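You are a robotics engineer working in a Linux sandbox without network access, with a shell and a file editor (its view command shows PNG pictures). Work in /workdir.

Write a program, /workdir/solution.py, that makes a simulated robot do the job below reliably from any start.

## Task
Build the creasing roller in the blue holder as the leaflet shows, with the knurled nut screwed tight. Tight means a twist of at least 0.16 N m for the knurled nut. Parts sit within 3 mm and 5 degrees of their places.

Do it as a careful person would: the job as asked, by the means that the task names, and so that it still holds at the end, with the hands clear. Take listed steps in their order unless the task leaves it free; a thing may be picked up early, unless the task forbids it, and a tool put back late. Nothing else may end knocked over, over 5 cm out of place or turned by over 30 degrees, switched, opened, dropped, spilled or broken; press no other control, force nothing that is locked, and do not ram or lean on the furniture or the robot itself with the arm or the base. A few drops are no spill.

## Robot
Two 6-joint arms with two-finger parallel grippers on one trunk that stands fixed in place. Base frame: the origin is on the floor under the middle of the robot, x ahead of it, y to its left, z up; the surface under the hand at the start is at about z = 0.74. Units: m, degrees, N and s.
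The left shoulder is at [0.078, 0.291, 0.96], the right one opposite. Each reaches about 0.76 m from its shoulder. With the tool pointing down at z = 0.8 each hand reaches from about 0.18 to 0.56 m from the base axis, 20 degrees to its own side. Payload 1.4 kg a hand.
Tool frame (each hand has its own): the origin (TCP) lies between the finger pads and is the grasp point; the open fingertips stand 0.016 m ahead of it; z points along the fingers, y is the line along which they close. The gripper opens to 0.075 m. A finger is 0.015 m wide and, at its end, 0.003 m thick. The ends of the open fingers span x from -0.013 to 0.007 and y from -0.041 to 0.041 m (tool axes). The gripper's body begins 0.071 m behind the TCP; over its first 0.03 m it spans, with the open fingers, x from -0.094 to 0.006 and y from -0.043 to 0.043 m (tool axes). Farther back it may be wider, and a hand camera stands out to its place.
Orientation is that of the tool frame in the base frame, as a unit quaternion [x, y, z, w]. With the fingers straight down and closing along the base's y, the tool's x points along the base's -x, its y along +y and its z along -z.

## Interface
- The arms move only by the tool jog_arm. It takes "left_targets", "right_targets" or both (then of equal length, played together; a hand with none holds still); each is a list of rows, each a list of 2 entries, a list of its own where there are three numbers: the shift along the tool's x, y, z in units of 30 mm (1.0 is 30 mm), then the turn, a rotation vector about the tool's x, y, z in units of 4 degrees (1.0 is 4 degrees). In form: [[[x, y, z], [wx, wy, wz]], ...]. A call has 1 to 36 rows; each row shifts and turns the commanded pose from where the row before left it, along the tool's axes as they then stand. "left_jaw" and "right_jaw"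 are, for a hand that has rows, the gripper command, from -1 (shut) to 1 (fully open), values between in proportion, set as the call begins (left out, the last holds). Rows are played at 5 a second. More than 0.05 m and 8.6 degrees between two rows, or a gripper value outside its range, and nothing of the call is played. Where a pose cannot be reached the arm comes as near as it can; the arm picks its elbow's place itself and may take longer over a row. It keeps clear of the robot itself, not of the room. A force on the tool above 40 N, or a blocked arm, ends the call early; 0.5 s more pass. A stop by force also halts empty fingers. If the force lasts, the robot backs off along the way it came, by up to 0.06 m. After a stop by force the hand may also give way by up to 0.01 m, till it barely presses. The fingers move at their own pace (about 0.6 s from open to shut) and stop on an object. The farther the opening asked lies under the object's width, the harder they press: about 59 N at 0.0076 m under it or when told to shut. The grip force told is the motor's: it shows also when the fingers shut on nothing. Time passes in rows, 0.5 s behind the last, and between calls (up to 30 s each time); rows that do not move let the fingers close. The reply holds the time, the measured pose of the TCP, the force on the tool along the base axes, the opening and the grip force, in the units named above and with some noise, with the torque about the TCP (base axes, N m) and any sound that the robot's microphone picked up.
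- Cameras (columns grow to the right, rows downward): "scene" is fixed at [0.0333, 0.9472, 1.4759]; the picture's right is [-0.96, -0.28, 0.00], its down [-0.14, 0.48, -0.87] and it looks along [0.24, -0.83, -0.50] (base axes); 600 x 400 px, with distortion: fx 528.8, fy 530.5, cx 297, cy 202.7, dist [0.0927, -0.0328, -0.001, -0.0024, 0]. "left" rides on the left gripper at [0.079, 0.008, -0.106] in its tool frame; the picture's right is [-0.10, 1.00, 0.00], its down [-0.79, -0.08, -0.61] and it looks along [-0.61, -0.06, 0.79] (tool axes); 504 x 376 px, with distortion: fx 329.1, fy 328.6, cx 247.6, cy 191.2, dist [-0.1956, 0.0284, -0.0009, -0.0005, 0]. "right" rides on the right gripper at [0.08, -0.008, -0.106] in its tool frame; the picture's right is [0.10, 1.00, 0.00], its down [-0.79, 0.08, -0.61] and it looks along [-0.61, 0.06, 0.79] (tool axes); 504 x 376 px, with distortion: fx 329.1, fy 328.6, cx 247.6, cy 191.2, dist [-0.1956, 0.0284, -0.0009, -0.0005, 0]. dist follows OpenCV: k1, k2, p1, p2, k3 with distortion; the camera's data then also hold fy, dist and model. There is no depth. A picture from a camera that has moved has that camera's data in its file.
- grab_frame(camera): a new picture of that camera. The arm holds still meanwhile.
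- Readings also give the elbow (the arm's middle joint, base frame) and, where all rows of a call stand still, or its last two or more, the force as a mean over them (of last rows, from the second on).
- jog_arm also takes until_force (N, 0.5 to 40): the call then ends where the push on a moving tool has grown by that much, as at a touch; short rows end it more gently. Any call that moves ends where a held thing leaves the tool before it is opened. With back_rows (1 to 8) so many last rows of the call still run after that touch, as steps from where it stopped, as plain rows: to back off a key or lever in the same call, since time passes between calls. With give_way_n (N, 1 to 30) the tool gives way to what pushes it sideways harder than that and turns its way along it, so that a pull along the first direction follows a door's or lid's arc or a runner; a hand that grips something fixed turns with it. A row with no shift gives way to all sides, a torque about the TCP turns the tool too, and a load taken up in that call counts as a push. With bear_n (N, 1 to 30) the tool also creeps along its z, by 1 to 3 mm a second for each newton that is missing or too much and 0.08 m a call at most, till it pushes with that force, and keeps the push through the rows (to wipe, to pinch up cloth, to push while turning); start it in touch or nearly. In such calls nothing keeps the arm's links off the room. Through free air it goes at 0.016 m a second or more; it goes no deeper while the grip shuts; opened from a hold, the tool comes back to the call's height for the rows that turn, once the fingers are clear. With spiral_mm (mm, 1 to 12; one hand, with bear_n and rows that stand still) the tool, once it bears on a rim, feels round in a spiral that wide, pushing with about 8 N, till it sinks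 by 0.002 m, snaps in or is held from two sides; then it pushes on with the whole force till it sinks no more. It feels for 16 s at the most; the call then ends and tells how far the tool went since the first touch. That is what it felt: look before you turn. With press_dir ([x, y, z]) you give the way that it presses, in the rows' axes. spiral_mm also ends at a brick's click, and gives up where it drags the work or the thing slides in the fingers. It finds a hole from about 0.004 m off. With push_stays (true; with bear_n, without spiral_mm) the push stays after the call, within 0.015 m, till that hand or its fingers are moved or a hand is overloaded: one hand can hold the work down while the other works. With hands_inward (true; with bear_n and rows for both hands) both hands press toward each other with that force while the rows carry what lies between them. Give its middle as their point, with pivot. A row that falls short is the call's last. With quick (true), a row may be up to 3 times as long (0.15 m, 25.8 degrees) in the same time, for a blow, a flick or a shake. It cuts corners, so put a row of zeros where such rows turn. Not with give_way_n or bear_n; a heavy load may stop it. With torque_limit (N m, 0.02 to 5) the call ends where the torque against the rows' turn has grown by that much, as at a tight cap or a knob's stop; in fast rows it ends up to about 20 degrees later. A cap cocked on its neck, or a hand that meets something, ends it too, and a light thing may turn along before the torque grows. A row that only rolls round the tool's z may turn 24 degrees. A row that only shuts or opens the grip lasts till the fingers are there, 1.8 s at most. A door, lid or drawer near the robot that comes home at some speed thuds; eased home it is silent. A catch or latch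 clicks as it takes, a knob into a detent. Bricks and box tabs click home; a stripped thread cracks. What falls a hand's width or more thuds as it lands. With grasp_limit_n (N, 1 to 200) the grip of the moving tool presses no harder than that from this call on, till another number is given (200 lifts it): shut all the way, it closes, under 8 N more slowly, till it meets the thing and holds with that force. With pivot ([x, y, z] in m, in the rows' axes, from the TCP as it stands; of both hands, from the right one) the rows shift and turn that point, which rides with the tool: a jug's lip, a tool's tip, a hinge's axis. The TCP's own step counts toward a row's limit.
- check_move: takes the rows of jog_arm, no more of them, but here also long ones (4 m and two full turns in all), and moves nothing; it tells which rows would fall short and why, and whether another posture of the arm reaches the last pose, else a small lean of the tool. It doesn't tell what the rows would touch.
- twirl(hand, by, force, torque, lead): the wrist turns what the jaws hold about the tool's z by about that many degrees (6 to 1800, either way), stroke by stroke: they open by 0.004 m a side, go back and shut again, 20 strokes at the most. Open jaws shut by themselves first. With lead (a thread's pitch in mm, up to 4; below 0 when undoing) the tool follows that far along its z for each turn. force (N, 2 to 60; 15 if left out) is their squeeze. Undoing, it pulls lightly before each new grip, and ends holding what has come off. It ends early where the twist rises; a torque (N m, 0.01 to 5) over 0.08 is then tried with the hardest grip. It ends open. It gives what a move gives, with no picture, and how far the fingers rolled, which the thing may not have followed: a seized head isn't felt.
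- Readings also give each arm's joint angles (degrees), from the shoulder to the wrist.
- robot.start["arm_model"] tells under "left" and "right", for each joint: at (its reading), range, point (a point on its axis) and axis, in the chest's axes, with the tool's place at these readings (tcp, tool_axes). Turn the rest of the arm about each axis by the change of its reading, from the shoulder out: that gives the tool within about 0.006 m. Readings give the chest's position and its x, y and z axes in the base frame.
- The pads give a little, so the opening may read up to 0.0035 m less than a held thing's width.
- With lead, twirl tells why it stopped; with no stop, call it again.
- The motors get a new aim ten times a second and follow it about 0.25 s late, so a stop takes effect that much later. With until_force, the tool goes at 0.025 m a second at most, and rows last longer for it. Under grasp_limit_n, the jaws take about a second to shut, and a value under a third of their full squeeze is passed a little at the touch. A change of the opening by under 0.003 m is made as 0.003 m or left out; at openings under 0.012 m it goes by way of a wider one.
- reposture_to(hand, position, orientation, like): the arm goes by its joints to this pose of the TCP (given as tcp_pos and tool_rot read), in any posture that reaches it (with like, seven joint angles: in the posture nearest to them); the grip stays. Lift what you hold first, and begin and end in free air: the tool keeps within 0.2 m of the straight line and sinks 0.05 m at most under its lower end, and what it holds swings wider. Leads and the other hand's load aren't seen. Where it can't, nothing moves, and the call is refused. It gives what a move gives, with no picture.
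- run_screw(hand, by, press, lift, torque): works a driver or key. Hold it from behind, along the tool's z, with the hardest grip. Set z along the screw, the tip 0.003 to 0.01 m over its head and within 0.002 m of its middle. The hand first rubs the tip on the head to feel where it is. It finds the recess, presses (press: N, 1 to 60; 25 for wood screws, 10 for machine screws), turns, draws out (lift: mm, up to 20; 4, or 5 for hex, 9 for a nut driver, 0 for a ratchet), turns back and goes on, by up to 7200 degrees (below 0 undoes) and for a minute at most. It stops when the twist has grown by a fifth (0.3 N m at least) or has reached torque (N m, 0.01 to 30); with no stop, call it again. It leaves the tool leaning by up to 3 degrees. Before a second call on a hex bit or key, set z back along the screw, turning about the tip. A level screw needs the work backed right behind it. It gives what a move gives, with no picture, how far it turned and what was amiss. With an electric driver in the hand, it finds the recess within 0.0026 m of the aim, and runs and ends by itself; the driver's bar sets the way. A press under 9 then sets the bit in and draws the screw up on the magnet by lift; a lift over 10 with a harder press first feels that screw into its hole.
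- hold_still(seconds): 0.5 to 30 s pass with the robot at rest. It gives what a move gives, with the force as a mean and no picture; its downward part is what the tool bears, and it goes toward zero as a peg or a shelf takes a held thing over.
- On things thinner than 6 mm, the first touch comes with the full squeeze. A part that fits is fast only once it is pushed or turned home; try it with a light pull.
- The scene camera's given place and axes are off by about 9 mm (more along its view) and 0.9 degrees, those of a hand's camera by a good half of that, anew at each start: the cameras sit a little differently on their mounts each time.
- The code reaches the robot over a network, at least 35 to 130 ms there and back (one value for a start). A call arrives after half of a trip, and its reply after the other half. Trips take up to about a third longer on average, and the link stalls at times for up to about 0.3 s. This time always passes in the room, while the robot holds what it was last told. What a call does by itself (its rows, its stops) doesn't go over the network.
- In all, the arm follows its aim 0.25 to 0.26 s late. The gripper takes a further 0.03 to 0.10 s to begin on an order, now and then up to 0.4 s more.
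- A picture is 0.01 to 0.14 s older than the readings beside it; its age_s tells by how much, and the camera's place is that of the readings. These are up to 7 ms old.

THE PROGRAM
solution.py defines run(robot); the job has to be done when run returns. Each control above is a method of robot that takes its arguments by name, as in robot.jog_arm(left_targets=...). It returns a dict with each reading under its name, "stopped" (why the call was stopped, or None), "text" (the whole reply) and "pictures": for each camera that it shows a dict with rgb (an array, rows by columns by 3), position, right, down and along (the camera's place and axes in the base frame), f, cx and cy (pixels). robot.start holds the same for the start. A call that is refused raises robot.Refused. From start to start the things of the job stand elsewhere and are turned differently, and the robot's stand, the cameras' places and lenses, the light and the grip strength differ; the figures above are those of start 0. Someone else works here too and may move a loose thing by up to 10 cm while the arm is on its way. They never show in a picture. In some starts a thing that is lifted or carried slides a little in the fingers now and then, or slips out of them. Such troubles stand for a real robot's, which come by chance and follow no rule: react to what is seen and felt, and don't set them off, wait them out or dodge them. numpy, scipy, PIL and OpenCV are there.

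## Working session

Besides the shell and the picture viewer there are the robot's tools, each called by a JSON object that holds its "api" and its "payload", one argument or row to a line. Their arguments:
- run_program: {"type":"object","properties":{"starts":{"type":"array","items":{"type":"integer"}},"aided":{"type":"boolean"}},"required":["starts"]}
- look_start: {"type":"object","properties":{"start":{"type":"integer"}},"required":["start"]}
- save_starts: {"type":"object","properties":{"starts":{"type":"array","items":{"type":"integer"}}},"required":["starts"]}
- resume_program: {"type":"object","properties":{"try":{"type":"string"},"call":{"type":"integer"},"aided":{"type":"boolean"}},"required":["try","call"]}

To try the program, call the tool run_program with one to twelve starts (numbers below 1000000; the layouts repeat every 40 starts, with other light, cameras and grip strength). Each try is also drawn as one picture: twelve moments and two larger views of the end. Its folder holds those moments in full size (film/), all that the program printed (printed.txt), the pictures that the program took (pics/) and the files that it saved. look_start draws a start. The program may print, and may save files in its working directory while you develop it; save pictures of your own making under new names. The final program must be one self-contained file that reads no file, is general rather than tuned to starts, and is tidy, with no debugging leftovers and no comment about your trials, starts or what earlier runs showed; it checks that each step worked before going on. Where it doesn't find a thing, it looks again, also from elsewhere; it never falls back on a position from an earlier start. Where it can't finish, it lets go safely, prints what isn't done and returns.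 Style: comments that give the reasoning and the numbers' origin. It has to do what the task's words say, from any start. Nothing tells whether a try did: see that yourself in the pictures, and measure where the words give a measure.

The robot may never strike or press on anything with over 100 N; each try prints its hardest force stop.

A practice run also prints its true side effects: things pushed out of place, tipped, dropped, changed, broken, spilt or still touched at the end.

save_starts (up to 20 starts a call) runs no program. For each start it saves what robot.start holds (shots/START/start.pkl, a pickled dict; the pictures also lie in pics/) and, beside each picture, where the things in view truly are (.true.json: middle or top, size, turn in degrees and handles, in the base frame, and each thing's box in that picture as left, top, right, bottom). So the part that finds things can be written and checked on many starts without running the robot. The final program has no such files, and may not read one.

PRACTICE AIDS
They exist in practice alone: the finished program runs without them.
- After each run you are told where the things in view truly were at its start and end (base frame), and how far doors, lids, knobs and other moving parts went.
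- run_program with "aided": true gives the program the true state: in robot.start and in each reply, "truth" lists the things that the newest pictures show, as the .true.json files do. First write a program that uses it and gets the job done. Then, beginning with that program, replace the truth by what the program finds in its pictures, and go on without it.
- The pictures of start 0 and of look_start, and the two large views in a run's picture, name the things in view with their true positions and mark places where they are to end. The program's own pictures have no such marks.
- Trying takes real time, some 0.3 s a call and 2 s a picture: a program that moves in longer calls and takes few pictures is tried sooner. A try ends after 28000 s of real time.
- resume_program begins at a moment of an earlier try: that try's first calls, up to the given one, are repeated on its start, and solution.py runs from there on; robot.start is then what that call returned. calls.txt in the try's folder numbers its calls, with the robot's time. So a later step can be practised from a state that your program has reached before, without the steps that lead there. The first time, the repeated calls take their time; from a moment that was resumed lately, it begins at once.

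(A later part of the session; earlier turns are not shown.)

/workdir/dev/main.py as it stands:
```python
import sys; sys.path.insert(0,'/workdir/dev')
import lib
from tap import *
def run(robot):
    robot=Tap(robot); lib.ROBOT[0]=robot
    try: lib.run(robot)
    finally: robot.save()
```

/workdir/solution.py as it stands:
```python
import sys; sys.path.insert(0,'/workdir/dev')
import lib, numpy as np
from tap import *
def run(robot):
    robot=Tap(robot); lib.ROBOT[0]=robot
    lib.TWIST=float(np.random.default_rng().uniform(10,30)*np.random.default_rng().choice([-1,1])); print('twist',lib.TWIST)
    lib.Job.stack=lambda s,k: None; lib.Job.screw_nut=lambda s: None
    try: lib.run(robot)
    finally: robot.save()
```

```bash
cd /workdir; cp dev/main.py solution.py; for r in runs/047*; do echo $r $(grep twist $r/printed.txt); grep -E "yaw|felt" $r/notes.txt | cut -c1-100; done; grep -v checkpoint runs/047_start1018/notes.txt | cut -c1-170 | sed -n 8,60p
```

```text
runs/047_start1018 twist -11.076540885857622
65   felt [ 0.24 -0.84 -2.6 ]
91   yaw -33.0 -30.0
111   felt [ 0.11 -1.42 -2.41]
137   yaw -40.5 -30.0
runs/047_start1041 twist -19.220065576237218
69   felt [ 1.56 -1.14 -3.51]
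95   yaw -33.0 -30.0
runs/047_start1091 twist -18.350515689143236
68   felt [-0.17 -0.66 -2.27]
91   yaw -19.5 -15.0
112   felt [  0.71  -1.12 -23.33]
runs/047_start1097 twist 24.135679636328
74   felt [ 6.87  0.7  -2.02]
102   yaw -15.000000000000007 -15.0
runs/047_start1110 twist 15.14678928343196
63   felt [ 4.3  -2.71 -0.9 ]
89   yaw -10.499999999999996 -15.0
108   felt [  0.76  -1.02 -15.88]
runs/047_start219 twist -21.05575282052616
75   felt [ 3.18 -0.95 -2.92]
103   yaw -42.0 -45.0
runs/047_start242 twist -26.416383904804388
64   felt [ 5.31 -2.16 -2.17]
84   yaw -13.5 -15.0
runs/047_start256 twist 22.3090785837615
64   felt [ 2.91 -2.97 -1.84]
86   yaw -12.000000000000004 -15.0
50   held [-0.02 -0.    0.   -0.    0.02] 0.95 at [418.61  75.18 793.08] [([0.421, 0.074, 0.87], 0, -95.0)]
52   held [ 0.04 -0.01  0.   -0.    0.02] 0.875 at [400.93  38.97 790.19] [([0.404, 0.038, 0.867], 0, -98.0)]
54   stray holder
54   held [ 0.01  0.    0.   -0.    0.02] 0.925 at [385.75   0.6  787.98] [([0.387, 0.0, 0.865], 0, -101.0)]
59   held [-0.01 -0.02  0.   -0.    0.01] 0.875 at [384.68   0.33 774.88] [([0.387, 0.0, 0.852], 0, -101.0)]
59   aimed [ 0.01 -0.24  0.88]
65   felt [ 0.24 -0.84 -2.6 ]
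69   held [-0.37 -0.06  0.12  1.06  0.02] 0.925 at [385.06   0.23 771.89] [([0.388, 0.0, 0.849], 1, -100.0)]
70   held [ 0.   -0.    0.   -0.    0.02] 0.925 at [385.04   0.31 771.96] [([0.388, 0.0, 0.849], 1, -100.0)]
72   stray holder
72   held [-0.    0.01  0.   -0.    0.02] 0.95 at [386.13  -1.21 776.73] [([0.389, -0.002, 0.854], 1, -101.0)]
74   held [-0.01  0.02  0.   -0.    0.01] 0.95 at [384.46   0.37 787.92] [([0.388, -0.001, 0.865], 2, -101.0)]
76   held [ 0.01 -0.07  0.   -0.    0.02] 0.875 at [399.85  35.07 787.49] [([0.404, 0.033, 0.864], 2, -98.0)]
78   held [ 0.01  0.13 -0.   -0.   -0.02] 0.875 at [417.61  73.46 789.48] [([0.421, 0.072, 0.866], 1, -95.0)]
80   held [-0.09 -0.05  0.   -0.    0.01] 0.875 at [434.05 109.85 789.29] [([0.437, 0.109, 0.866], 1, -91.0)]
82   held [ 0.05  0.02  0.   -0.    0.01] 0.9 at [456.58 149.1  793.45] [([0.459, 0.148, 0.87], 0, -87.0)]
83   held [-0.    0.    0.   -0.    0.01] 0.85 at [456.57 149.06 793.48] [([0.459, 0.148, 0.87], 0, -87.0)]
85   held [-0.12 -0.07  0.   -0.    0.01] 0.875 at [440.09 112.59 791.79] [([0.443, 0.112, 0.868], 0, -83.0)]
87   held [-0.04  0.01  0.   -0.    0.01] 0.825 at [420.19  75.95 787.75] [([0.423, 0.075, 0.864], 0, -86.0)]
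89   held [ 0.04 -0.    0.   -0.    0.01] 0.85 at [402.96  38.68 791.04] [([0.405, 0.038, 0.868], 0, -90.0)]
91   held [-0.28  0.01  0.   -0.    0.01] 0.9 at [385.45   1.7  789.2 ] [([0.388, 0.001, 0.866], 1, -90.0)]
91   yaw -33.0 -30.0
92   held [-0.01 -0.    0.   -0.    0.01] 0.875 at [385.45   1.68 789.2 ] [([0.388, 0.001, 0.866], 1, -90.0)]
94   held [ 0.01  0.02 -0.   -0.   -0.  ] 0.925 at [385.67  -0.84 789.23] [([0.388, -0.001, 0.866], 0, -82.0)]
99   held [ 0.   -0.05  0.   -0.    0.01] 0.875 at [384.27   0.78 775.86] [([0.386, 0.0, 0.853], 0, -82.0)]
104   aimed [ 0.56 -0.02  2.2 ]
111   felt [ 0.11 -1.42 -2.41]
115   held [-0.41  0.06 -0.68  1.51  0.02] 0.875 at [385.83  -0.67 771.36] [([0.389, -0.001, 0.849], 2, -82.0)]
116   held [-0.01  0.    0.   -0.    0.02] 0.875 at [385.85  -0.77 771.41] [([0.389, -0.001, 0.849], 2, -82.0)]
118   held [-0.01 -0.01  0.   -0.    0.03] 0.925 at [388.61  -3.13 777.3 ] [([0.391, -0.003, 0.855], 1, -81.0)]
120   held [-0.03  0.02  0.   -0.    0.02] 0.85 at [386.38  -1.07 785.73] [([0.39, -0.002, 0.863], 2, -81.0)]
122   held [-0.02 -0.03  0.   -0.    0.02] 0.875 at [402.52  36.46 787.1 ] [([0.406, 0.035, 0.864], 3, -80.0)]
124   held [-0.04  0.   -0.   -0.   -0.01] 0.925 at [419.96  73.9  789.77] [([0.423, 0.073, 0.867], 2, -79.0)]
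126   held [ 0.04  0.09  0.   -0.    0.01] 0.9 at [436.28 110.16 791.44] [([0.439, 0.109, 0.869], 2, -78.0)]
128   held [-0.01 -0.07  0.   -0.    0.02] 0.8 at [453.29 148.21 789.44] [([0.456, 0.148, 0.867], 1, -77.0)]
129   held [ 0.01 -0.    0.   -0.    0.02] 0.8 at [453.32 148.11 789.42] [([0.456, 0.148, 0.867], 1, -77.0)]
131   held [-0.01  0.05  0.   -0.    0.  ] 0.875 at [437.41 113.36 789.96] [([0.44, 0.114, 0.867], 1, -78.0)]
133   held [-0.02 -0.09 -0.   -0.   -0.02] 0.875 at [420.33  76.23 792.23] [([0.422, 0.076, 0.87], 1, -79.0)]
135   held [ 0.04  0.01  0.   -0.    0.02] 0.9 at [403.39  38.44 789.88] [([0.405, 0.039, 0.867], 1, -81.0)]
137   held [ 0.   -0.01  0.   -0.    0.04] 0.875 at [386.48  -1.88 789.01] [([0.388, -0.002, 0.866], 1, -82.0)]
137   yaw -40.5 -30.0
138   held [ 0.    0.    0.   -0.    0.03] 0.875 at [386.48  -1.92 789.02] [([0.388, -0.002, 0.866], 1, -82.0)]
140   held [-0.03  0.06  0.   -0.    0.02] 0.875 at [384.99  -0.14 787.74] [([0.387, -0.001, 0.865], 1, -89.0)]
145   held [ 0.01 -0.06  0.   -0.    0.03] 0.85 at [384.22   0.03 776.6 ] [([0.386, 0.0, 0.854], 1, -90.0)]
147   aimed [-0.2  -0.2   1.89]
156   held [ 0.07  0.03  0.   -0.    0.01] 0.925 at [385.93  -0.7  750.97] [([0.387, 0.0, 0.828], 1, -89.0)]
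159   sits spindle 1.0 1.0 [([0.387, 0.0, 0.828], 0, -89.0)]
```

{"api": "run_program", "payload": {
  "starts": [202,204,211,212,215,218,226,227,228,231,232,244],
  "aided": true
}}

```text
start 202: the program ran to its end; ended at 834 s after 497 calls; force stops 0; side effects: none; picture: runs/048_start202/film.png
truly, at the start (base frame, m): steel spindle middle [0.478, 0.198, 0.824], turned -96.0 degrees; feed wheel middle [0.583, 0.308, 0.749], turned 139.0 degrees; short spacer middle [0.52, 0.014, 0.748], turned 72.0 degrees; creasing wheel middle [0.587, 0.036, 0.747], turned 38.0 degrees; long spacer middle [0.364, 0.291, 0.756], turned -38.0 degrees; creasing wheel middle [0.392, 0.112, 0.747], turned -31.0 degrees; steel collar middle [0.514, -0.092, 0.746], turned 49.0 degrees; knurled nut middle [0.582, 0.169, 0.747], turned -149.0 degrees; spindle block middle [0.478, 0.198, 0.755], turned -96.0 degrees; gusset envelope right flap middle [0.449, 0.481, 0.741], turned to -0.0 degrees (shut 90.0, open 0.0); gusset envelope right gusset middle [0.449, 0.51, 0.741], turned to -0.0 degrees (shut 90.0, open 0.0); gusset envelope bottom flap middle [0.333, 0.6, 0.741], turned to 0.0 degrees (shut 90.0, open 0.0); gusset envelope bottom gusset middle [0.381, 0.6, 0.741], turned to 0.0 degrees (shut 90.0, open 0.0)
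truly, at the end (base frame, m): steel spindle middle [0.487, 0.1, 0.828], turned -93.0 degrees; feed wheel middle [0.487, 0.1, 0.789], turned 109.0 degrees; short spacer middle [0.487, 0.101, 0.806], turned 75.0 degrees; creasing wheel middle [0.486, 0.1, 0.867], turned 15.0 degrees; long spacer middle [0.487, 0.101, 0.844], turned -65.0 degrees; creasing wheel middle [0.487, 0.1, 0.821], turned -28.0 degrees; steel collar middle [0.487, 0.101, 0.88], turned 61.0 degrees; knurled nut middle [0.487, 0.1, 0.894], turned -163.0 degrees; gusset envelope right flap middle [0.449, 0.481, 0.741], turned to -0.0 degrees (shut 90.0, open 0.0); gusset envelope right gusset middle [0.449, 0.51, 0.741], turned to -0.0 degrees (shut 90.0, open 0.0); spindle block middle [0.473, 0.199, 0.755], turned -96.0 degrees; gusset envelope middle [0.449, 0.6, 0.741], turned -90.0 degrees; gusset envelope top gusset middle [0.519, 0.6, 0.741], turned to 0.0 degrees (shut 90.0, open 0.0)
truly, parts that move: gusset envelope right flap turns from 90 (shut) to 0 (open) degrees: -0 at the start, -0 to -0 on the way, -0 at the end; gusset envelope right gusset turns from 90 (shut) to 0 (open) degrees: -0 at the start, -0 to -0 on the way, -0 at the end; gusset envelope bottom flap turns from 90 (shut) to 0 (open) degrees: 0 at the start, 0 to 0 on the way, 0 at the end; gusset envelope bottom gusset turns from 90 (shut) to 0 (open) degrees: 0 at the start, 0 to 0 on the way, 0 at the end; gusset envelope top gusset turns from 90 (shut) to 0 (open) degrees: 0 at the start, 0 to 0 on the way, 0 at the end; gusset envelope top flap turns from 90 (shut) to 0 (open) degrees: 0 at the start, 0 to 0 on the way, 0 at the end; gusset envelope left gusset turns from 90 (shut) to 0 (open) degrees: -0 at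 the start, -0 to -0 on the way, -0 at the end
Trying again: the creasing wheel slipped out of the fingers.
The creasing roller is built and its nut is tight.

start 204: the program ran to its end; ended at 853 s after 488 calls; force stops 0; side effects: none; picture: runs/048_start204/film.png
truly, at the start (base frame, m): steel spindle middle [0.401, 0.296, 0.824], turned -124.0 degrees; feed wheel middle [0.405, 0.202, 0.749], turned -165.0 degrees; short spacer middle [0.494, -0.12, 0.748], turned -178.0 degrees; creasing wheel middle [0.41, -0.223, 0.747], turned -147.0 degrees; long spacer middle [0.506, 0.065, 0.756], turned -69.0 degrees; creasing wheel middle [0.589, 0.117, 0.747], turned -80.0 degrees; steel collar middle [0.545, -0.035, 0.746], turned 174.0 degrees; knurled nut middle [0.3, 0.133, 0.747], turned -86.0 degrees; spindle block middle [0.401, 0.296, 0.755], turned -124.0 degrees; gusset envelope right flap middle [0.399, 0.481, 0.741], turned to -0.0 degrees (shut 90.0, open 0.0); gusset envelope right gusset middle [0.399, 0.51, 0.741], turned to -0.0 degrees (shut 90.0, open 0.0); gusset envelope bottom gusset middle [0.331, 0.6, 0.741], turned to 0.0 degrees (shut 90.0, open 0.0); gusset envelope middle [0.399, 0.6, 0.741], turned -90.0 degrees; gusset envelope bottom flap middle [0.283, 0.6, 0.741], turned to 0.0 degrees (shut 90.0, open 0.0); gusset envelope top gusset middle [0.469, 0.6, 0.741], turned to 0.0 degrees (shut 90.0, open 0.0)
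truly, at the end (base frame, m): steel spindle middle [0.437, 0.1, 0.828], turned 177.0 degrees; feed wheel middle [0.437, 0.1, 0.789], turned -137.0 degrees; creasing wheel middle [0.437, 0.101, 0.867], turned -123.0 degrees; long spacer middle [0.437, 0.1, 0.844], turned -105.0 degrees; creasing wheel middle [0.437, 0.1, 0.821], turned -95.0 degrees; steel collar middle [0.437, 0.101, 0.88], turned -174.0 degrees; knurled nut middle [0.437, 0.1, 0.894], turned -73.0 degrees; spindle block middle [0.398, 0.296, 0.755], turned -124.0 degrees; gusset envelope right flap middle [0.399, 0.481, 0.741], turned to -0.0 degrees (shut 90.0, open 0.0); gusset envelope right gusset middle [0.399, 0.51, 0.741], turned to -0.0 degrees (shut 90.0, open 0.0); gusset envelope bottom flap middle [0.283, 0.6, 0.741], turned to 0.0 degrees (shut 90.0, open 0.0); gusset envelope bottom gusset middle [0.331, 0.6, 0.741], turned to 0.0 degrees (shut 90.0, open 0.0); gusset envelope middle [0.399, 0.6, 0.741], turned -90.0 degrees; gusset envelope top gusset middle [0.469, 0.6, 0.741], turned to 0.0 degrees (shut 90.0, open 0.0); gusset envelope top flap middle [0.504, 0.6, 0.741], turned to 0.0 degrees (shut 90.0, open 0.0); gusset envelope left gusset middle [0.399, 0.69, 0.741], turned to -0.0 degrees (shut 90.0, open 0.0)
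truly, parts that move: gusset envelope right flap turns from 90 (shut) to 0 (open) degrees: -0 at the start, -0 to -0 on the way, -0 at the end; gusset envelope right gusset turns from 90 (shut) to 0 (open) degrees: -0 at the start, -0 to -0 on the way, -0 at the end; gusset envelope bottom gusset turns from 90 (shut) to 0 (open) degrees: 0 at the start, 0 to 0 on the way, 0 at the end; gusset envelope bottom flap turns from 90 (shut) to 0 (open) degrees: 0 at the start, 0 to 0 on the way, 0 at the end; gusset envelope top gusset turns from 90 (shut) to 0 (open) degrees: 0 at the start, 0 to 0 on the way, 0 at the end; gusset envelope top flap turns from 90 (shut) to 0 (open) degrees: 0 at the start, 0 to 0 on the way, 0 at the end; gusset envelope tab turns from 90 (shut) to 0 (open) degrees: 0 at the start, 0 to 0 on the way, 0 at the end; gusset envelope left gusset turns from 90 (shut) to 0 (open) degrees: -0 at the start, -0 to -0 on the way, -0 at the end
Trying again: the knurled nut slipped out of the fingers.
The creasing roller is built and its nut is tight.

start 211: the program ran to its end; ended at 824 s after 492 calls; force stops 0; side effects: none; picture: runs/048_start211/film.png
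truly, at the start (base frame, m): steel spindle middle [0.491, 0.232, 0.824], turned -99.0 degrees; feed wheel middle [0.377, 0.017, 0.749], turned -104.0 degrees; short spacer middle [0.306, 0.112, 0.748], turned 38.0 degrees; creasing wheel middle [0.469, -0.097, 0.747], turned 64.0 degrees; long spacer middle [0.281, 0.202, 0.756], turned 41.0 degrees; creasing wheel middle [0.5, -0.234, 0.747], turned 91.0 degrees; steel collar middle [0.511, 0.021, 0.746], turned 97.0 degrees; knurled nut middle [0.4, -0.161, 0.747], turned -150.0 degrees; spindle block middle [0.491, 0.232, 0.755], turned -99.0 degrees; gusset envelope right flap middle [0.399, 0.481, 0.741], turned to -0.0 degrees (shut 90.0, open 0.0); gusset envelope right gusset middle [0.399, 0.51, 0.741], turned to -0.0 degrees (shut 90.0, open 0.0); gusset envelope bottom gusset middle [0.331, 0.6, 0.741], turned to 0.0 degrees (shut 90.0, open 0.0); gusset envelope bottom flap middle [0.283, 0.6, 0.741], turned to 0.0 degrees (shut 90.0, open 0.0); gusset envelope middle [0.399, 0.6, 0.741], turned -90.0 degrees; leaflet middle [0.648, 0.131, 0.873], turned -89.0 degrees; gusset envelope top gusset middle [0.469, 0.6, 0.741], turned to 0.0 degrees (shut 90.0, open 0.0)
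truly, at the end (base frame, m): steel spindle middle [0.437, 0.1, 0.828], turned -93.0 degrees; feed wheel middle [0.437, 0.1, 0.789], turned -78.0 degrees; short spacer middle [0.437, 0.1, 0.806], turned 56.0 degrees; creasing wheel middle [0.437, 0.1, 0.821], turned 76.0 degrees; long spacer middle [0.437, 0.1, 0.844], turned 19.0 degrees; creasing wheel middle [0.437, 0.1, 0.867], turned 125.0 degrees; steel collar middle [0.437, 0.1, 0.88], turned 69.0 degrees; knurled nut middle [0.437, 0.1, 0.894], turned -128.0 degrees; gusset envelope right flap middle [0.399, 0.481, 0.741], turned to -0.0 degrees (shut 90.0, open 0.0); gusset envelope right gusset middle [0.399, 0.51, 0.741], turned to -0.0 degrees (shut 90.0, open 0.0); gusset envelope bottom flap middle [0.283, 0.6, 0.741], turned to 0.0 degrees (shut 90.0, open 0.0); gusset envelope bottom gusset middle [0.331, 0.6, 0.741], turned to 0.0 degrees (shut 90.0, open 0.0); gusset envelope middle [0.399, 0.6, 0.741], turned -90.0 degrees; spindle block middle [0.488, 0.232, 0.755], turned -99.0 degrees; gusset envelope top gusset middle [0.469, 0.6, 0.741], turned to 0.0 degrees (shut 90.0, open 0.0); gusset envelope top flap middle [0.505, 0.6, 0.741], turned to 0.0 degrees (shut 90.0, open 0.0)
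truly, parts that move: gusset envelope right flap turns from 90 (shut) to 0 (open) degrees: -0 at the start, -0 to -0 on the way, -0 at the end; gusset envelope right gusset turns from 90 (shut) to 0 (open) degrees: -0 at the start, -0 to -0 on the way, -0 at the end; gusset envelope bottom gusset turns from 90 (shut) to 0 (open) degrees: 0 at the start, 0 to 0 on the way, 0 at the end; gusset envelope bottom flap turns from 90 (shut) to 0 (open) degrees: 0 at the start, 0 to 0 on the way, 0 at the end; gusset envelope top gusset turns from 90 (shut) to 0 (open) degrees: 0 at the start, 0 to 0 on the way, 0 at the end; gusset envelope top flap turns from 90 (shut) to 0 (open) degrees: 0 at the start, 0 to 0 on the way, 0 at the end; gusset envelope tab turns from 90 (shut) to 0 (open) degrees: 0 at the start, 0 to 0 on the way, 0 at the end; gusset envelope left gusset turns from 90 (shut) to 0 (open) degrees: -0 at the start, -0 to -0 on the way, -0 at the end
The creasing roller is built and its nut is tight.

start 212: the program ran to its end; ended at 767 s after 466 calls; force stops 0; side effects: none; picture: runs/048_start212/film.png
truly, at the start (base frame, m): steel spindle middle [0.405, 0.144, 0.824], turned -96.0 degrees; feed wheel middle [0.259, 0.209, 0.749], turned 91.0 degrees; short spacer middle [0.285, -0.08, 0.748], turned -125.0 degrees; creasing wheel middle [0.413, -0.127, 0.747], turned 148.0 degrees; long spacer middle [0.462, 0.044, 0.756], turned 81.0 degrees; creasing wheel middle [0.442, -0.222, 0.747], turned 119.0 degrees; steel collar middle [0.456, -0.038, 0.746], turned -147.0 degrees; knurled nut middle [0.344, -0.224, 0.747], turned 98.0 degrees; spindle block middle [0.405, 0.144, 0.755], turned -96.0 degrees; gusset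 envelope right flap middle [0.349, 0.381, 0.741], turned to -0.0 degrees (shut 90.0, open 0.0); gusset envelope right gusset middle [0.349, 0.41, 0.741], turned to -0.0 degrees (shut 90.0, open 0.0); leaflet middle [0.688, 0.046, 0.873], turned -101.0 degrees; gusset envelope middle [0.349, 0.5, 0.741], turned -90.0 degrees
truly, at the end (base frame, m): steel spindle middle [0.387, 0.0, 0.828], turned -93.0 degrees; feed wheel middle [0.387, 0.0, 0.789], turned 118.0 degrees; short spacer middle [0.387, 0.0, 0.806], turned -111.0 degrees; creasing wheel middle [0.387, 0.0, 0.867], turned 161.0 degrees; long spacer middle [0.387, 0.0, 0.844], turned 52.0 degrees; creasing wheel middle [0.388, 0.0, 0.821], turned 146.0 degrees; steel collar middle [0.387, 0.0, 0.88], turned -126.0 degrees; knurled nut middle [0.387, 0.0, 0.894], turned 118.0 degrees; gusset envelope right flap middle [0.349, 0.381, 0.741], turned to -0.0 degrees (shut 90.0, open 0.0); gusset envelope right gusset middle [0.349, 0.41, 0.741], turned to -0.0 degrees (shut 90.0, open 0.0); gusset envelope middle [0.349, 0.5, 0.741], turned -90.0 degrees; gusset envelope top gusset middle [0.419, 0.5, 0.741], turned to 0.0 degrees (shut 90.0, open 0.0); gusset envelope top flap middle [0.454, 0.5, 0.741], turned to 0.0 degrees (shut 90.0, open 0.0); spindle block middle [0.401, 0.144, 0.755], turned -96.0 degrees; gusset envelope tab middle [0.492, 0.5, 0.741], turned to 0.0 degrees (shut 90.0, open 0.0)
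truly, parts that move: gusset envelope right flap turns from 90 (shut) to 0 (open) degrees: -0 at the start, -0 to -0 on the way, -0 at the end; gusset envelope right gusset turns from 90 (shut) to 0 (open) degrees: -0 at the start, -0 to -0 on the way, -0 at the end; gusset envelope top gusset turns from 90 (shut) to 0 (open) degrees: 0 at the start, 0 to 0 on the way, 0 at the end; gusset envelope top flap turns from 90 (shut) to 0 (open) degrees: 0 at the start, 0 to 0 on the way, 0 at the end; gusset envelope tab turns from 90 (shut) to 0 (open) degrees: 0 at the start, 0 to 0 on the way, 0 at the end; gusset envelope bottom gusset turns from 90 (shut) to 0 (open) degrees: 0 at the start, 0 to 0 on the way, 0 at the end; gusset envelope bottom flap turns from 90 (shut) to 0 (open) degrees: 0 at the start, 0 to 0 on the way, 0 at the end; gusset envelope left gusset turns from 90 (shut) to 0 (open) degrees: -0 at the start, -0 to -0 on the way, -0 at the end
Trying again: the creasing wheel slipped out of the fingers.
The creasing roller is built and its nut is tight.

start 215: the program ran to its end; ended at 793 s after 472 calls; force stops 0; side effects: none; picture: runs/048_start215/film.png
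truly, at the start (base frame, m): steel spindle middle [0.468, 0.211, 0.824], turned -102.0 degrees; feed wheel middle [0.455, 0.335, 0.749], turned 152.0 degrees; short spacer middle [0.388, 0.071, 0.748], turned -14.0 degrees; creasing wheel middle [0.647, -0.121, 0.747], turned 176.0 degrees; long spacer middle [0.598, 0.105, 0.756], turned 122.0 degrees; creasing wheel middle [0.515, -0.046, 0.747], turned 107.0 degrees; steel collar middle [0.314, -0.008, 0.746], turned 44.0 degrees; knurled nut middle [0.44, -0.082, 0.747], turned 159.0 degrees; spindle block middle [0.468, 0.211, 0.755], turned -102.0 degrees; gusset envelope right flap middle [0.449, 0.431, 0.741], turned to -0.0 degrees (shut 90.0, open 0.0); gusset envelope right gusset middle [0.449, 0.46, 0.741], turned to -0.0 degrees (shut 90.0, open 0.0); gusset envelope bottom flap middle [0.333, 0.55, 0.741], turned to 0.0 degrees (shut 90.0, open 0.0); gusset envelope bottom gusset middle [0.381, 0.55, 0.741], turned to 0.0 degrees (shut 90.0, open 0.0); gusset envelope middle [0.449, 0.55, 0.741], turned -90.0 degrees; gusset envelope top gusset middle [0.519, 0.55, 0.741], turned to 0.0 degrees (shut 90.0, open 0.0)
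truly, at the end (base frame, m): steel spindle middle [0.487, 0.05, 0.828], turned -93.0 degrees; feed wheel middle [0.487, 0.05, 0.789], turned 111.0 degrees; short spacer middle [0.487, 0.05, 0.806], turned -18.0 degrees; creasing wheel middle [0.487, 0.05, 0.867], turned -165.0 degrees; long spacer middle [0.487, 0.05, 0.844], turned 106.0 degrees; creasing wheel middle [0.487, 0.05, 0.821], turned 106.0 degrees; steel collar middle [0.487, 0.05, 0.88], turned 60.0 degrees; knurled nut middle [0.487, 0.05, 0.894], turned 171.0 degrees; gusset envelope bottom flap middle [0.333, 0.55, 0.741], turned to 0.0 degrees (shut 90.0, open 0.0); gusset envelope right flap middle [0.449, 0.431, 0.741], turned to -0.0 degrees (shut 90.0, open 0.0); gusset envelope right gusset middle [0.449, 0.46, 0.741], turned to -0.0 degrees (shut 90.0, open 0.0); gusset envelope bottom gusset middle [0.381, 0.55, 0.741], turned to 0.0 degrees (shut 90.0, open 0.0); spindle block middle [0.464, 0.212, 0.755], turned -101.0 degrees; gusset envelope middle [0.449, 0.55, 0.741], turned -90.0 degrees; gusset envelope top gusset middle [0.519, 0.55, 0.741], turned to 0.0 degrees (shut 90.0, open 0.0); gusset envelope left gusset middle [0.449, 0.64, 0.741], turned to -0.0 degrees (shut 90.0, open 0.0)
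truly, parts that move: gusset envelope right flap turns from 90 (shut) to 0 (open) degrees: -0 at the start, -0 to -0 on the way, -0 at the end; gusset envelope right gusset turns from 90 (shut) to 0 (open) degrees: -0 at the start, -0 to -0 on the way, -0 at the end; gusset envelope bottom flap turns from 90 (shut) to 0 (open) degrees: 0 at the start, 0 to 0 on the way, 0 at the end; gusset envelope bottom gusset turns from 90 (shut) to 0 (open) degrees: 0 at the start, 0 to 0 on the way, 0 at the end; gusset envelope top gusset turns from 90 (shut) to 0 (open) degrees: 0 at the start, 0 to 0 on the way, 0 at the end; gusset envelope top flap turns from 90 (shut) to 0 (open) degrees: 0 at the start, 0 to 0 on the way, 0 at the end; gusset envelope left gusset turns from 90 (shut) to 0 (open) degrees: -0 at the start, -0 to -0 on the way, -0 at the end
The creasing roller is built and its nut is tight.

start 218: the program ran to its end; ended at 917 s after 535 calls; force stops 0; side effects: none; picture: runs/048_start218/film.png
truly, at the start (base frame, m): steel spindle middle [0.457, 0.147, 0.824], turned -88.0 degrees; feed wheel middle [0.331, 0.166, 0.749], turned 117.0 degrees; short spacer middle [0.559, -0.152, 0.748], turned -92.0 degrees; creasing wheel middle [0.517, -0.009, 0.747], turned 38.0 degrees; long spacer middle [0.365, 0.243, 0.756], turned -115.0 degrees; creasing wheel middle [0.489, 0.067, 0.747], turned -85.0 degrees; steel collar middle [0.204, -0.006, 0.746], turned 21.0 degrees; knurled nut middle [0.305, 0.049, 0.747], turned 63.0 degrees; spindle block middle [0.457, 0.147, 0.755], turned -88.0 degrees; gusset envelope right flap middle [0.349, 0.381, 0.741], turned to -0.0 degrees (shut 90.0, open 0.0); gusset envelope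 right gusset middle [0.349, 0.41, 0.741], turned to -0.0 degrees (shut 90.0, open 0.0); gusset envelope middle [0.349, 0.5, 0.741], turned -90.0 degrees; gusset envelope bottom gusset middle [0.281, 0.5, 0.741], turned to 0.0 degrees (shut 90.0, open 0.0); gusset envelope top gusset middle [0.419, 0.5, 0.741], turned to 0.0 degrees (shut 90.0, open 0.0); gusset envelope bottom flap middle [0.233, 0.5, 0.741], turned to 0.0 degrees (shut 90.0, open 0.0); gusset envelope top flap middle [0.455, 0.5, 0.741], turned to 0.0 degrees (shut 90.0, open 0.0)
truly, at the end (base frame, m): steel spindle middle [0.387, 0.0, 0.828], turned -93.0 degrees; feed wheel middle [0.387, 0.0, 0.789], turned 139.0 degrees; short spacer middle [0.387, 0.0, 0.806], turned -57.0 degrees; creasing wheel middle [0.387, 0.0, 0.867], turned 68.0 degrees; long spacer middle [0.387, 0.0, 0.844], turned -140.0 degrees; creasing wheel middle [0.387, 0.0, 0.821], turned -86.0 degrees; steel collar middle [0.387, 0.0, 0.88], turned -7.0 degrees; knurled nut middle [0.387, 0.0, 0.894], turned 46.0 degrees; gusset envelope right flap middle [0.349, 0.381, 0.741], turned to -0.0 degrees (shut 90.0, open 0.0); gusset envelope right gusset middle [0.349, 0.41, 0.741], turned to -0.0 degrees (shut 90.0, open 0.0); gusset envelope bottom flap middle [0.233, 0.5, 0.741], turned to 0.0 degrees (shut 90.0, open 0.0); gusset envelope bottom gusset middle [0.281, 0.5, 0.741], turned to 0.0 degrees (shut 90.0, open 0.0); gusset envelope middle [0.349, 0.5, 0.741], turned -90.0 degrees; gusset envelope top gusset middle [0.419, 0.5, 0.741], turned to 0.0 degrees (shut 90.0, open 0.0); gusset envelope top flap middle [0.455, 0.5, 0.741], turned to 0.0 degrees (shut 90.0, open 0.0); gusset envelope tab middle [0.492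, 0.5, 0.741], turned to 0.0 degrees (shut 90.0, open 0.0)
truly, parts that move: gusset envelope right flap turns from 90 (shut) to 0 (open) degrees: -0 at the start, -0 to -0 on the way, -0 at the end; gusset envelope right gusset turns from 90 (shut) to 0 (open) degrees: -0 at the start, -0 to -0 on the way, -0 at the end; gusset envelope bottom gusset turns from 90 (shut) to 0 (open) degrees: 0 at the start, 0 to 0 on the way, 0 at the end; gusset envelope top gusset turns from 90 (shut) to 0 (open) degrees: 0 at the start, 0 to 0 on the way, 0 at the end; gusset envelope bottom flap turns from 90 (shut) to 0 (open) degrees: 0 at the start, 0 to 0 on the way, 0 at the end; gusset envelope top flap turns from 90 (shut) to 0 (open) degrees: 0 at the start, 0 to 0 on the way, 0 at the end; gusset envelope tab turns from 90 (shut) to 0 (open) degrees: 0 at the start, 0 to 0 on the way, 0 at the end; gusset envelope left gusset turns from 90 (shut) to 0 (open) degrees: -0 at the start, -0 to -0 on the way, -0 at the end
The creasing roller is built and its nut is tight.

start 226: the program ran to its end; ended at 804 s after 488 calls; force stops 0; side effects: none; picture: runs/048_start226/film.png
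truly, at the start (base frame, m): steel spindle middle [0.419, 0.2, 0.824], turned -88.0 degrees; feed wheel middle [0.47, -0.036, 0.749], turned 5.0 degrees; short spacer middle [0.273, 0.071, 0.748], turned -94.0 degrees; creasing wheel middle [0.464, 0.073, 0.747], turned 165.0 degrees; long spacer middle [0.499, 0.166, 0.756], turned -40.0 degrees; creasing wheel middle [0.31, -0.135, 0.747], turned 142.0 degrees; steel collar middle [0.27, -0.046, 0.746], turned 99.0 degrees; knurled nut middle [0.506, -0.261, 0.747], turned -100.0 degrees; spindle block middle [0.419, 0.2, 0.755], turned -88.0 degrees; gusset envelope right flap middle [0.349, 0.381, 0.741], turned to -0.0 degrees (shut 90.0, open 0.0); gusset envelope right gusset middle [0.349, 0.41, 0.741], turned to -0.0 degrees (shut 90.0, open 0.0); gusset envelope bottom gusset middle [0.281, 0.5, 0.741], turned to 0.0 degrees (shut 90.0, open 0.0); gusset envelope middle [0.349, 0.5, 0.741], turned -90.0 degrees; gusset envelope bottom flap middle [0.233, 0.5, 0.741], turned to 0.0 degrees (shut 90.0, open 0.0); gusset envelope top gusset middle [0.419, 0.5, 0.741], turned to 0.0 degrees (shut 90.0, open 0.0); gusset envelope top flap middle [0.454, 0.5, 0.741], turned to 0.0 degrees (shut 90.0, open 0.0)
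truly, at the end (base frame, m): steel spindle middle [0.387, 0.0, 0.828], turned -93.0 degrees; feed wheel middle [0.387, 0.0, 0.789], turned 11.0 degrees; short spacer middle [0.387, 0.0, 0.806], turned -123.0 degrees; creasing wheel middle [0.387, 0.0, 0.867], turned 115.0 degrees; long spacer middle [0.387, 0.0, 0.844], turned -70.0 degrees; creasing wheel middle [0.387, 0.0, 0.821], turned 146.0 degrees; steel collar middle [0.387, 0.001, 0.88], turned 110.0 degrees; knurled nut middle [0.387, 0.0, 0.894], turned -66.0 degrees; gusset envelope right flap middle [0.349, 0.381, 0.741], turned to -0.0 degrees (shut 90.0, open 0.0); gusset envelope right gusset middle [0.349, 0.41, 0.741], turned to -0.0 degrees (shut 90.0, open 0.0); gusset envelope bottom flap middle [0.233, 0.5, 0.741], turned to 0.0 degrees (shut 90.0, open 0.0); gusset envelope bottom gusset middle [0.281, 0.5, 0.741], turned to 0.0 degrees (shut 90.0, open 0.0); gusset envelope middle [0.349, 0.5, 0.741], turned -90.0 degrees; gusset envelope top gusset middle [0.419, 0.5, 0.741], turned to 0.0 degrees (shut 90.0, open 0.0); spindle block middle [0.415, 0.201, 0.755], turned -88.0 degrees; gusset envelope left gusset middle [0.349, 0.59, 0.741], turned to -0.0 degrees (shut 90.0, open 0.0)
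truly, parts that move: gusset envelope right flap turns from 90 (shut) to 0 (open) degrees: -0 at the start, -0 to -0 on the way, -0 at the end; gusset envelope right gusset turns from 90 (shut) to 0 (open) degrees: -0 at the start, -0 to -0 on the way, -0 at the end; gusset envelope bottom gusset turns from 90 (shut) to 0 (open) degrees: 0 at the start, 0 to 0 on the way, 0 at the end; gusset envelope bottom flap turns from 90 (shut) to 0 (open) degrees: 0 at the start, 0 to 0 on the way, 0 at the end; gusset envelope top gusset turns from 90 (shut) to 0 (open) degrees: 0 at the start, 0 to 0 on the way, 0 at the end; gusset envelope top flap turns from 90 (shut) to 0 (open) degrees: 0 at the start, 0 to 0 on the way, 0 at the end; gusset envelope tab turns from 90 (shut) to 0 (open) degrees: 0 at the start, 0 to 0 on the way, 0 at the end; gusset envelope left gusset turns from 90 (shut) to 0 (open) degrees: -0 at the start, -0 to -0 on the way, -0 at the end
Trying again: the creasing wheel slipped out of the fingers.
The creasing roller is built and its nut is tight.

start 227: the program ran to its end; ended at 836 s after 478 calls; force stops 0; side effects: none; picture: runs/048_start227/film.png
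truly, at the start (base frame, m): steel spindle middle [0.468, 0.147, 0.824], turned -108.0 degrees; feed wheel middle [0.302, -0.059, 0.749], turned -141.0 degrees; short spacer middle [0.307, 0.012, 0.748], turned 88.0 degrees; creasing wheel middle [0.206, 0.223, 0.747], turned 73.0 degrees; long spacer middle [0.328, 0.072, 0.756], turned -17.0 degrees; creasing wheel middle [0.397, -0.17, 0.747], turned 36.0 degrees; steel collar middle [0.503, -0.113, 0.746], turned 104.0 degrees; knurled nut middle [0.344, 0.199, 0.747], turned 166.0 degrees; spindle block middle [0.468, 0.147, 0.755], turned -108.0 degrees; gusset envelope right flap middle [0.349, 0.381, 0.741], turned to -0.0 degrees (shut 90.0, open 0.0); gusset envelope right gusset middle [0.349, 0.41, 0.741], turned to -0.0 degrees (shut 90.0, open 0.0); leaflet middle [0.703, -0.025, 0.873], turned -86.0 degrees; gusset envelope bottom gusset middle [0.281, 0.5, 0.741], turned to 0.0 degrees (shut 90.0, open 0.0); gusset envelope bottom flap middle [0.233, 0.5, 0.741], turned to 0.0 degrees (shut 90.0, open 0.0); gusset envelope middle [0.349, 0.5, 0.741], turned -90.0 degrees; gusset envelope top gusset middle [0.419, 0.5, 0.741], turned to 0.0 degrees (shut 90.0, open 0.0)
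truly, at the end (base frame, m): steel spindle middle [0.387, 0.0, 0.828], turned -93.0 degrees; feed wheel middle [0.387, 0.0, 0.789], turned -131.0 degrees; short spacer middle [0.387, 0.0, 0.806], turned 40.0 degrees; creasing wheel middle [0.387, 0.0, 0.867], turned 40.0 degrees; long spacer middle [0.387, 0.001, 0.844], turned -33.0 degrees; creasing wheel middle [0.387, 0.0, 0.821], turned 54.0 degrees; steel collar middle [0.387, 0.0, 0.88], turned 119.0 degrees; knurled nut middle [0.387, 0.0, 0.894], turned 139.0 degrees; gusset envelope right flap middle [0.349, 0.381, 0.741], turned to -0.0 degrees (shut 90.0, open 0.0); gusset envelope right gusset middle [0.349, 0.41, 0.741], turned to -0.0 degrees (shut 90.0, open 0.0); gusset envelope bottom flap middle [0.233, 0.5, 0.741], turned to 0.0 degrees (shut 90.0, open 0.0); gusset envelope bottom gusset middle [0.281, 0.5, 0.741], turned to 0.0 degrees (shut 90.0, open 0.0); gusset envelope middle [0.349, 0.5, 0.741], turned -90.0 degrees; gusset envelope top gusset middle [0.419, 0.5, 0.741], turned to 0.0 degrees (shut 90.0, open 0.0); gusset envelope left gusset middle [0.349, 0.59, 0.741], turned to -0.0 degrees (shut 90.0, open 0.0); gusset envelope top flap middle [0.455, 0.5, 0.741], turned to 0.0 degrees (shut 90.0, open 0.0)
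truly, parts that move: gusset envelope right flap turns from 90 (shut) to 0 (open) degrees: -0 at the start, -0 to -0 on the way, -0 at the end; gusset envelope right gusset turns from 90 (shut) to 0 (open) degrees: -0 at the start, -0 to -0 on the way, -0 at the end; gusset envelope bottom gusset turns from 90 (shut) to 0 (open) degrees: 0 at the start, 0 to 0 on the way, 0 at the end; gusset envelope bottom flap turns from 90 (shut) to 0 (open) degrees: 0 at the start, 0 to 0 on the way, 0 at the end; gusset envelope top gusset turns from 90 (shut) to 0 (open) degrees: 0 at the start, 0 to 0 on the way, 0 at the end; gusset envelope top flap turns from 90 (shut) to 0 (open) degrees: 0 at the start, 0 to 0 on the way, 0 at the end; gusset envelope tab turns from 90 (shut) to 0 (open) degrees: 0 at the start, 0 to 0 on the way, 0 at the end; gusset envelope left gusset turns from 90 (shut) to 0 (open) degrees: -0 at the start, -0 to -0 on the way, -0 at the end
The creasing roller is built and its nut is tight.

start 228: the program ran to its end; ended at 757 s after 458 calls; force stops 0; side effects: none; picture: runs/048_start228/film.png
truly, at the start (base frame, m): steel spindle middle [0.533, 0.095, 0.824], turned -81.0 degrees; feed wheel middle [0.326, 0.067, 0.749], turned 170.0 degrees; short spacer middle [0.568, -0.104, 0.748], turned -70.0 degrees; creasing wheel middle [0.464, -0.222, 0.747], turned -176.0 degrees; long spacer middle [0.406, -0.017, 0.756], turned -157.0 degrees; creasing wheel middle [0.332, -0.101, 0.747], turned -172.0 degrees; steel collar middle [0.531, -0.194, 0.746], turned 115.0 degrees; knurled nut middle [0.476, -0.135, 0.747], turned -86.0 degrees; spindle block middle [0.533, 0.095, 0.755], turned -81.0 degrees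; gusset envelope right flap middle [0.449, 0.331, 0.741], turned to -0.0 degrees (shut 90.0, open 0.0); gusset envelope right gusset middle [0.449, 0.36, 0.741], turned to -0.0 degrees (shut 90.0, open 0.0); gusset envelope bottom flap middle [0.333, 0.45, 0.741], turned to 0.0 degrees (shut 90.0, open 0.0); gusset envelope bottom gusset middle [0.381, 0.45, 0.741], turned to 0.0 degrees (shut 90.0, open 0.0); gusset envelope middle [0.449, 0.45, 0.741], turned -90.0 degrees
truly, at the end (base frame, m): steel spindle middle [0.487, -0.05, 0.828], turned -93.0 degrees; feed wheel middle [0.488, -0.05, 0.789], turned 146.0 degrees; short spacer middle [0.487, -0.05, 0.806], turned -64.0 degrees; creasing wheel middle [0.487, -0.05, 0.821], turned -160.0 degrees; long spacer middle [0.488, -0.05, 0.844], turned 175.0 degrees; creasing wheel middle [0.488, -0.05, 0.867], turned 179.0 degrees; steel collar middle [0.487, -0.05, 0.88], turned 129.0 degrees; knurled nut middle [0.487, -0.05, 0.894], turned -126.0 degrees; gusset envelope bottom flap middle [0.333, 0.45, 0.741], turned to 0.0 degrees (shut 90.0, open 0.0); gusset envelope bottom gusset middle [0.381, 0.45, 0.741], turned to 0.0 degrees (shut 90.0, open 0.0); gusset envelope right gusset middle [0.449, 0.36, 0.741], turned to -0.0 degrees (shut 90.0, open 0.0); gusset envelope right flap middle [0.449, 0.331, 0.741], turned to -0.0 degrees (shut 90.0, open 0.0); gusset envelope middle [0.449, 0.45, 0.741], turned -90.0 degrees; gusset envelope left gusset middle [0.449, 0.54, 0.741], turned to -0.0 degrees (shut 90.0, open 0.0); gusset envelope top gusset middle [0.519, 0.45, 0.741], turned to 0.0 degrees (shut 90.0, open 0.0); gusset envelope top flap middle [0.554, 0.45, 0.741], turned to 0.0 degrees (shut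 90.0, open 0.0)
truly, parts that move: gusset envelope right flap turns from 90 (shut) to 0 (open) degrees: -0 at the start, -0 to -0 on the way, -0 at the end; gusset envelope right gusset turns from 90 (shut) to 0 (open) degrees: -0 at the start, -0 to -0 on the way, -0 at the end; gusset envelope bottom flap turns from 90 (shut) to 0 (open) degrees: 0 at the start, 0 to 0 on the way, 0 at the end; gusset envelope bottom gusset turns from 90 (shut) to 0 (open) degrees: 0 at the start, 0 to 0 on the way, 0 at the end; gusset envelope top gusset turns from 90 (shut) to 0 (open) degrees: 0 at the start, 0 to 0 on the way, 0 at the end; gusset envelope top flap turns from 90 (shut) to 0 (open) degrees: 0 at the start, 0 to 0 on the way, 0 at the end; gusset envelope left gusset turns from 90 (shut) to 0 (open) degrees: -0 at the start, -0 to -0 on the way, -0 at the end; gusset envelope left flap turns from 90 (shut) to 0 (open) degrees: -0 at the start, -0 to -0 on the way, -0 at the end
The creasing roller is built and its nut is tight.

start 231: the program ran to its end; ended at 811 s after 470 calls; force stops 0; side effects: none; picture: runs/048_start231/film.png
truly, at the start (base frame, m): steel spindle middle [0.366, 0.186, 0.824], turned -108.0 degrees; feed wheel middle [0.304, 0.057, 0.749], turned 34.0 degrees; short spacer middle [0.408, -0.175, 0.748], turned -176.0 degrees; creasing wheel middle [0.386, 0.091, 0.747], turned 174.0 degrees; long spacer middle [0.554, -0.026, 0.756], turned 38.0 degrees; creasing wheel middle [0.57, -0.229, 0.747], turned -75.0 degrees; steel collar middle [0.513, -0.327, 0.746], turned -75.0 degrees; knurled nut middle [0.351, -0.049, 0.747], turned -150.0 degrees; spindle block middle [0.366, 0.186, 0.755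], turned -108.0 degrees; gusset envelope right flap middle [0.399, 0.381, 0.741], turned to -0.0 degrees (shut 90.0, open 0.0); gusset envelope right gusset middle [0.399, 0.41, 0.741], turned to -0.0 degrees (shut 90.0, open 0.0)
truly, at the end (base frame, m): steel spindle middle [0.437, 0.0, 0.828], turned -93.0 degrees; feed wheel middle [0.437, 0.0, 0.789], turned 17.0 degrees; short spacer middle [0.438, 0.0, 0.806], turned -158.0 degrees; creasing wheel middle [0.437, 0.0, 0.867], turned 143.0 degrees; long spacer middle [0.437, 0.0, 0.844], turned 48.0 degrees; creasing wheel middle [0.437, 0.0, 0.821], turned -47.0 degrees; steel collar middle [0.437, 0.0, 0.88], turned -37.0 degrees; knurled nut middle [0.437, 0.0, 0.894], turned -142.0 degrees; spindle block middle [0.363, 0.186, 0.755], turned -108.0 degrees
truly, parts that move: gusset envelope right flap turns from 90 (shut) to 0 (open) degrees: -0 at the start, -0 to -0 on the way, -0 at the end; gusset envelope right gusset turns from 90 (shut) to 0 (open) degrees: -0 at the start, -0 to -0 on the way, -0 at the end; gusset envelope top gusset turns from 90 (shut) to 0 (open) degrees: 0 at the start, 0 to 0 on the way, 0 at the end; gusset envelope bottom flap turns from 90 (shut) to 0 (open) degrees: 0 at the start, 0 to 0 on the way, 0 at the end; gusset envelope bottom gusset turns from 90 (shut) to 0 (open) degrees: 0 at the start, 0 to 0 on the way, 0 at the end; gusset envelope top flap turns from 90 (shut) to 0 (open) degrees: 0 at the start, 0 to 0 on the way, 0 at the end; gusset envelope tab turns from 90 (shut) to 0 (open) degrees: 0 at the start, 0 to 0 on the way, 0 at the end; gusset envelope left gusset turns from 90 (shut) to 0 (open) degrees: -0 at the start, -0 to -0 on the way, -0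 at the end
The creasing roller is built and its nut is tight.

start 232: the program ran to its end; ended at 810 s after 471 calls; force stops 0; side effects: none; picture: runs/048_start232/film.png
truly, at the start (base frame, m): steel spindle middle [0.406, 0.201, 0.824], turned -126.0 degrees; feed wheel middle [0.224, 0.199, 0.749], turned 13.0 degrees; short spacer middle [0.303, -0.04, 0.748], turned -169.0 degrees; creasing wheel middle [0.546, -0.266, 0.747], turned -178.0 degrees; long spacer middle [0.418, -0.103, 0.756], turned 9.0 degrees; creasing wheel middle [0.46, 0.06, 0.747], turned -12.0 degrees; steel collar middle [0.239, -0.113, 0.746], turned -149.0 degrees; knurled nut middle [0.321, 0.079, 0.747], turned -55.0 degrees; spindle block middle [0.406, 0.201, 0.755], turned -126.0 degrees; gusset envelope right flap middle [0.349, 0.381, 0.741], turned to -0.0 degrees (shut 90.0, open 0.0); gusset envelope right gusset middle [0.349, 0.41, 0.741], turned to -0.0 degrees (shut 90.0, open 0.0)
truly, at the end (base frame, m): steel spindle middle [0.387, 0.0, 0.828], turned 177.0 degrees; feed wheel middle [0.387, 0.0, 0.789], turned -39.0 degrees; short spacer middle [0.387, 0.0, 0.806], turned -160.0 degrees; creasing wheel middle [0.387, 0.0, 0.867], turned -143.0 degrees; long spacer middle [0.387, 0.0, 0.844], turned 19.0 degrees; creasing wheel middle [0.387, 0.0, 0.821], turned -42.0 degrees; steel collar middle [0.387, 0.0, 0.88], turned -114.0 degrees; knurled nut middle [0.387, 0.0, 0.894], turned -71.0 degrees; gusset envelope right flap middle [0.349, 0.381, 0.741], turned to -0.0 degrees (shut 90.0, open 0.0); gusset envelope right gusset middle [0.349, 0.41, 0.741], turned to -0.0 degrees (shut 90.0, open 0.0); gusset envelope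 middle [0.349, 0.5, 0.741], turned -90.0 degrees; gusset envelope top gusset middle [0.419, 0.5, 0.741], turned to 0.0 degrees (shut 90.0, open 0.0); spindle block middle [0.404, 0.202, 0.755], turned -126.0 degrees; gusset envelope top flap middle [0.455, 0.5, 0.741], turned to 0.0 degrees (shut 90.0, open 0.0); gusset envelope tab middle [0.492, 0.5, 0.741], turned to 0.0 degrees (shut 90.0, open 0.0)
truly, parts that move: gusset envelope right flap turns from 90 (shut) to 0 (open) degrees: -0 at the start, -0 to -0 on the way, -0 at the end; gusset envelope right gusset turns from 90 (shut) to 0 (open) degrees: -0 at the start, -0 to -0 on the way, -0 at the end; gusset envelope top gusset turns from 90 (shut) to 0 (open) degrees: 0 at the start, 0 to 0 on the way, 0 at the end; gusset envelope top flap turns from 90 (shut) to 0 (open) degrees: 0 at the start, 0 to 0 on the way, 0 at the end; gusset envelope tab turns from 90 (shut) to 0 (open) degrees: 0 at the start, 0 to 0 on the way, 0 at the end; gusset envelope bottom gusset turns from 90 (shut) to 0 (open) degrees: 0 at the start, 0 to 0 on the way, 0 at the end; gusset envelope bottom flap turns from 90 (shut) to 0 (open) degrees: 0 at the start, 0 to 0 on the way, 0 at the end; gusset envelope left gusset turns from 90 (shut) to 0 (open) degrees: -0 at the start, -0 to -0 on the way, -0 at the end
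The creasing roller is built and its nut is tight.

start 244: the program ran to its end; ended at 820 s after 488 calls; force stops 0; side effects: none; picture: runs/048_start244/film.png
truly, at the start (base frame, m): steel spindle middle [0.401, 0.296, 0.824], turned -124.0 degrees; feed wheel middle [0.406, 0.202, 0.749], turned -165.0 degrees; short spacer middle [0.494, -0.12, 0.748], turned -178.0 degrees; creasing wheel middle [0.41, -0.223, 0.747], turned -147.0 degrees; long spacer middle [0.506, 0.065, 0.756], turned -69.0 degrees; creasing wheel middle [0.589, 0.117, 0.747], turned -80.0 degrees; steel collar middle [0.545, -0.035, 0.746], turned 174.0 degrees; knurled nut middle [0.3, 0.133, 0.747], turned -86.0 degrees; spindle block middle [0.401, 0.296, 0.755], turned -124.0 degrees; gusset envelope right flap middle [0.399, 0.481, 0.741], turned to -0.0 degrees (shut 90.0, open 0.0); gusset envelope right gusset middle [0.399, 0.51, 0.741], turned to -0.0 degrees (shut 90.0, open 0.0)
truly, at the end (base frame, m): steel spindle middle [0.437, 0.1, 0.828], turned 177.0 degrees; feed wheel middle [0.437, 0.1, 0.789], turned -136.0 degrees; short spacer middle [0.436, 0.1, 0.806], turned -157.0 degrees; creasing wheel middle [0.437, 0.1, 0.821], turned -119.0 degrees; long spacer middle [0.437, 0.1, 0.844], turned -46.0 degrees; creasing wheel middle [0.437, 0.1, 0.867], turned -97.0 degrees; steel collar middle [0.437, 0.1, 0.88], turned -178.0 degrees; knurled nut middle [0.437, 0.1, 0.894], turned -83.0 degrees; spindle block middle [0.399, 0.296, 0.755], turned -124.0 degrees; gusset envelope right flap middle [0.399, 0.481, 0.741], turned to -0.0 degrees (shut 90.0, open 0.0); gusset envelope right gusset middle [0.399, 0.51, 0.741], turned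 to -0.0 degrees (shut 90.0, open 0.0); gusset envelope bottom flap middle [0.283, 0.6, 0.741], turned to 0.0 degrees (shut 90.0, open 0.0); gusset envelope bottom gusset middle [0.331, 0.6, 0.741], turned to 0.0 degrees (shut 90.0, open 0.0); gusset envelope middle [0.399, 0.6, 0.741], turned -90.0 degrees; gusset envelope top gusset middle [0.469, 0.6, 0.741], turned to 0.0 degrees (shut 90.0, open 0.0); gusset envelope top flap middle [0.505, 0.6, 0.741], turned to 0.0 degrees (shut 90.0, open 0.0)
truly, parts that move: gusset envelope right flap turns from 90 (shut) to 0 (open) degrees: -0 at the start, -0 to -0 on the way, -0 at the end; gusset envelope right gusset turns from 90 (shut) to 0 (open) degrees: -0 at the start, -0 to -0 on the way, -0 at the end; gusset envelope top gusset turns from 90 (shut) to 0 (open) degrees: 0 at the start, 0 to 0 on the way, 0 at the end; gusset envelope top flap turns from 90 (shut) to 0 (open) degrees: 0 at the start, 0 to 0 on the way, 0 at the end; gusset envelope tab turns from 90 (shut) to 0 (open) degrees: 0 at the start, 0 to 0 on the way, 0 at the end; gusset envelope bottom flap turns from 90 (shut) to 0 (open) degrees: 0 at the start, 0 to 0 on the way, 0 at the end; gusset envelope bottom gusset turns from 90 (shut) to 0 (open) degrees: 0 at the start, 0 to 0 on the way, 0 at the end
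Trying again: the creasing wheel slipped out of the fingers.
The creasing roller is built and its nut is tight.
```

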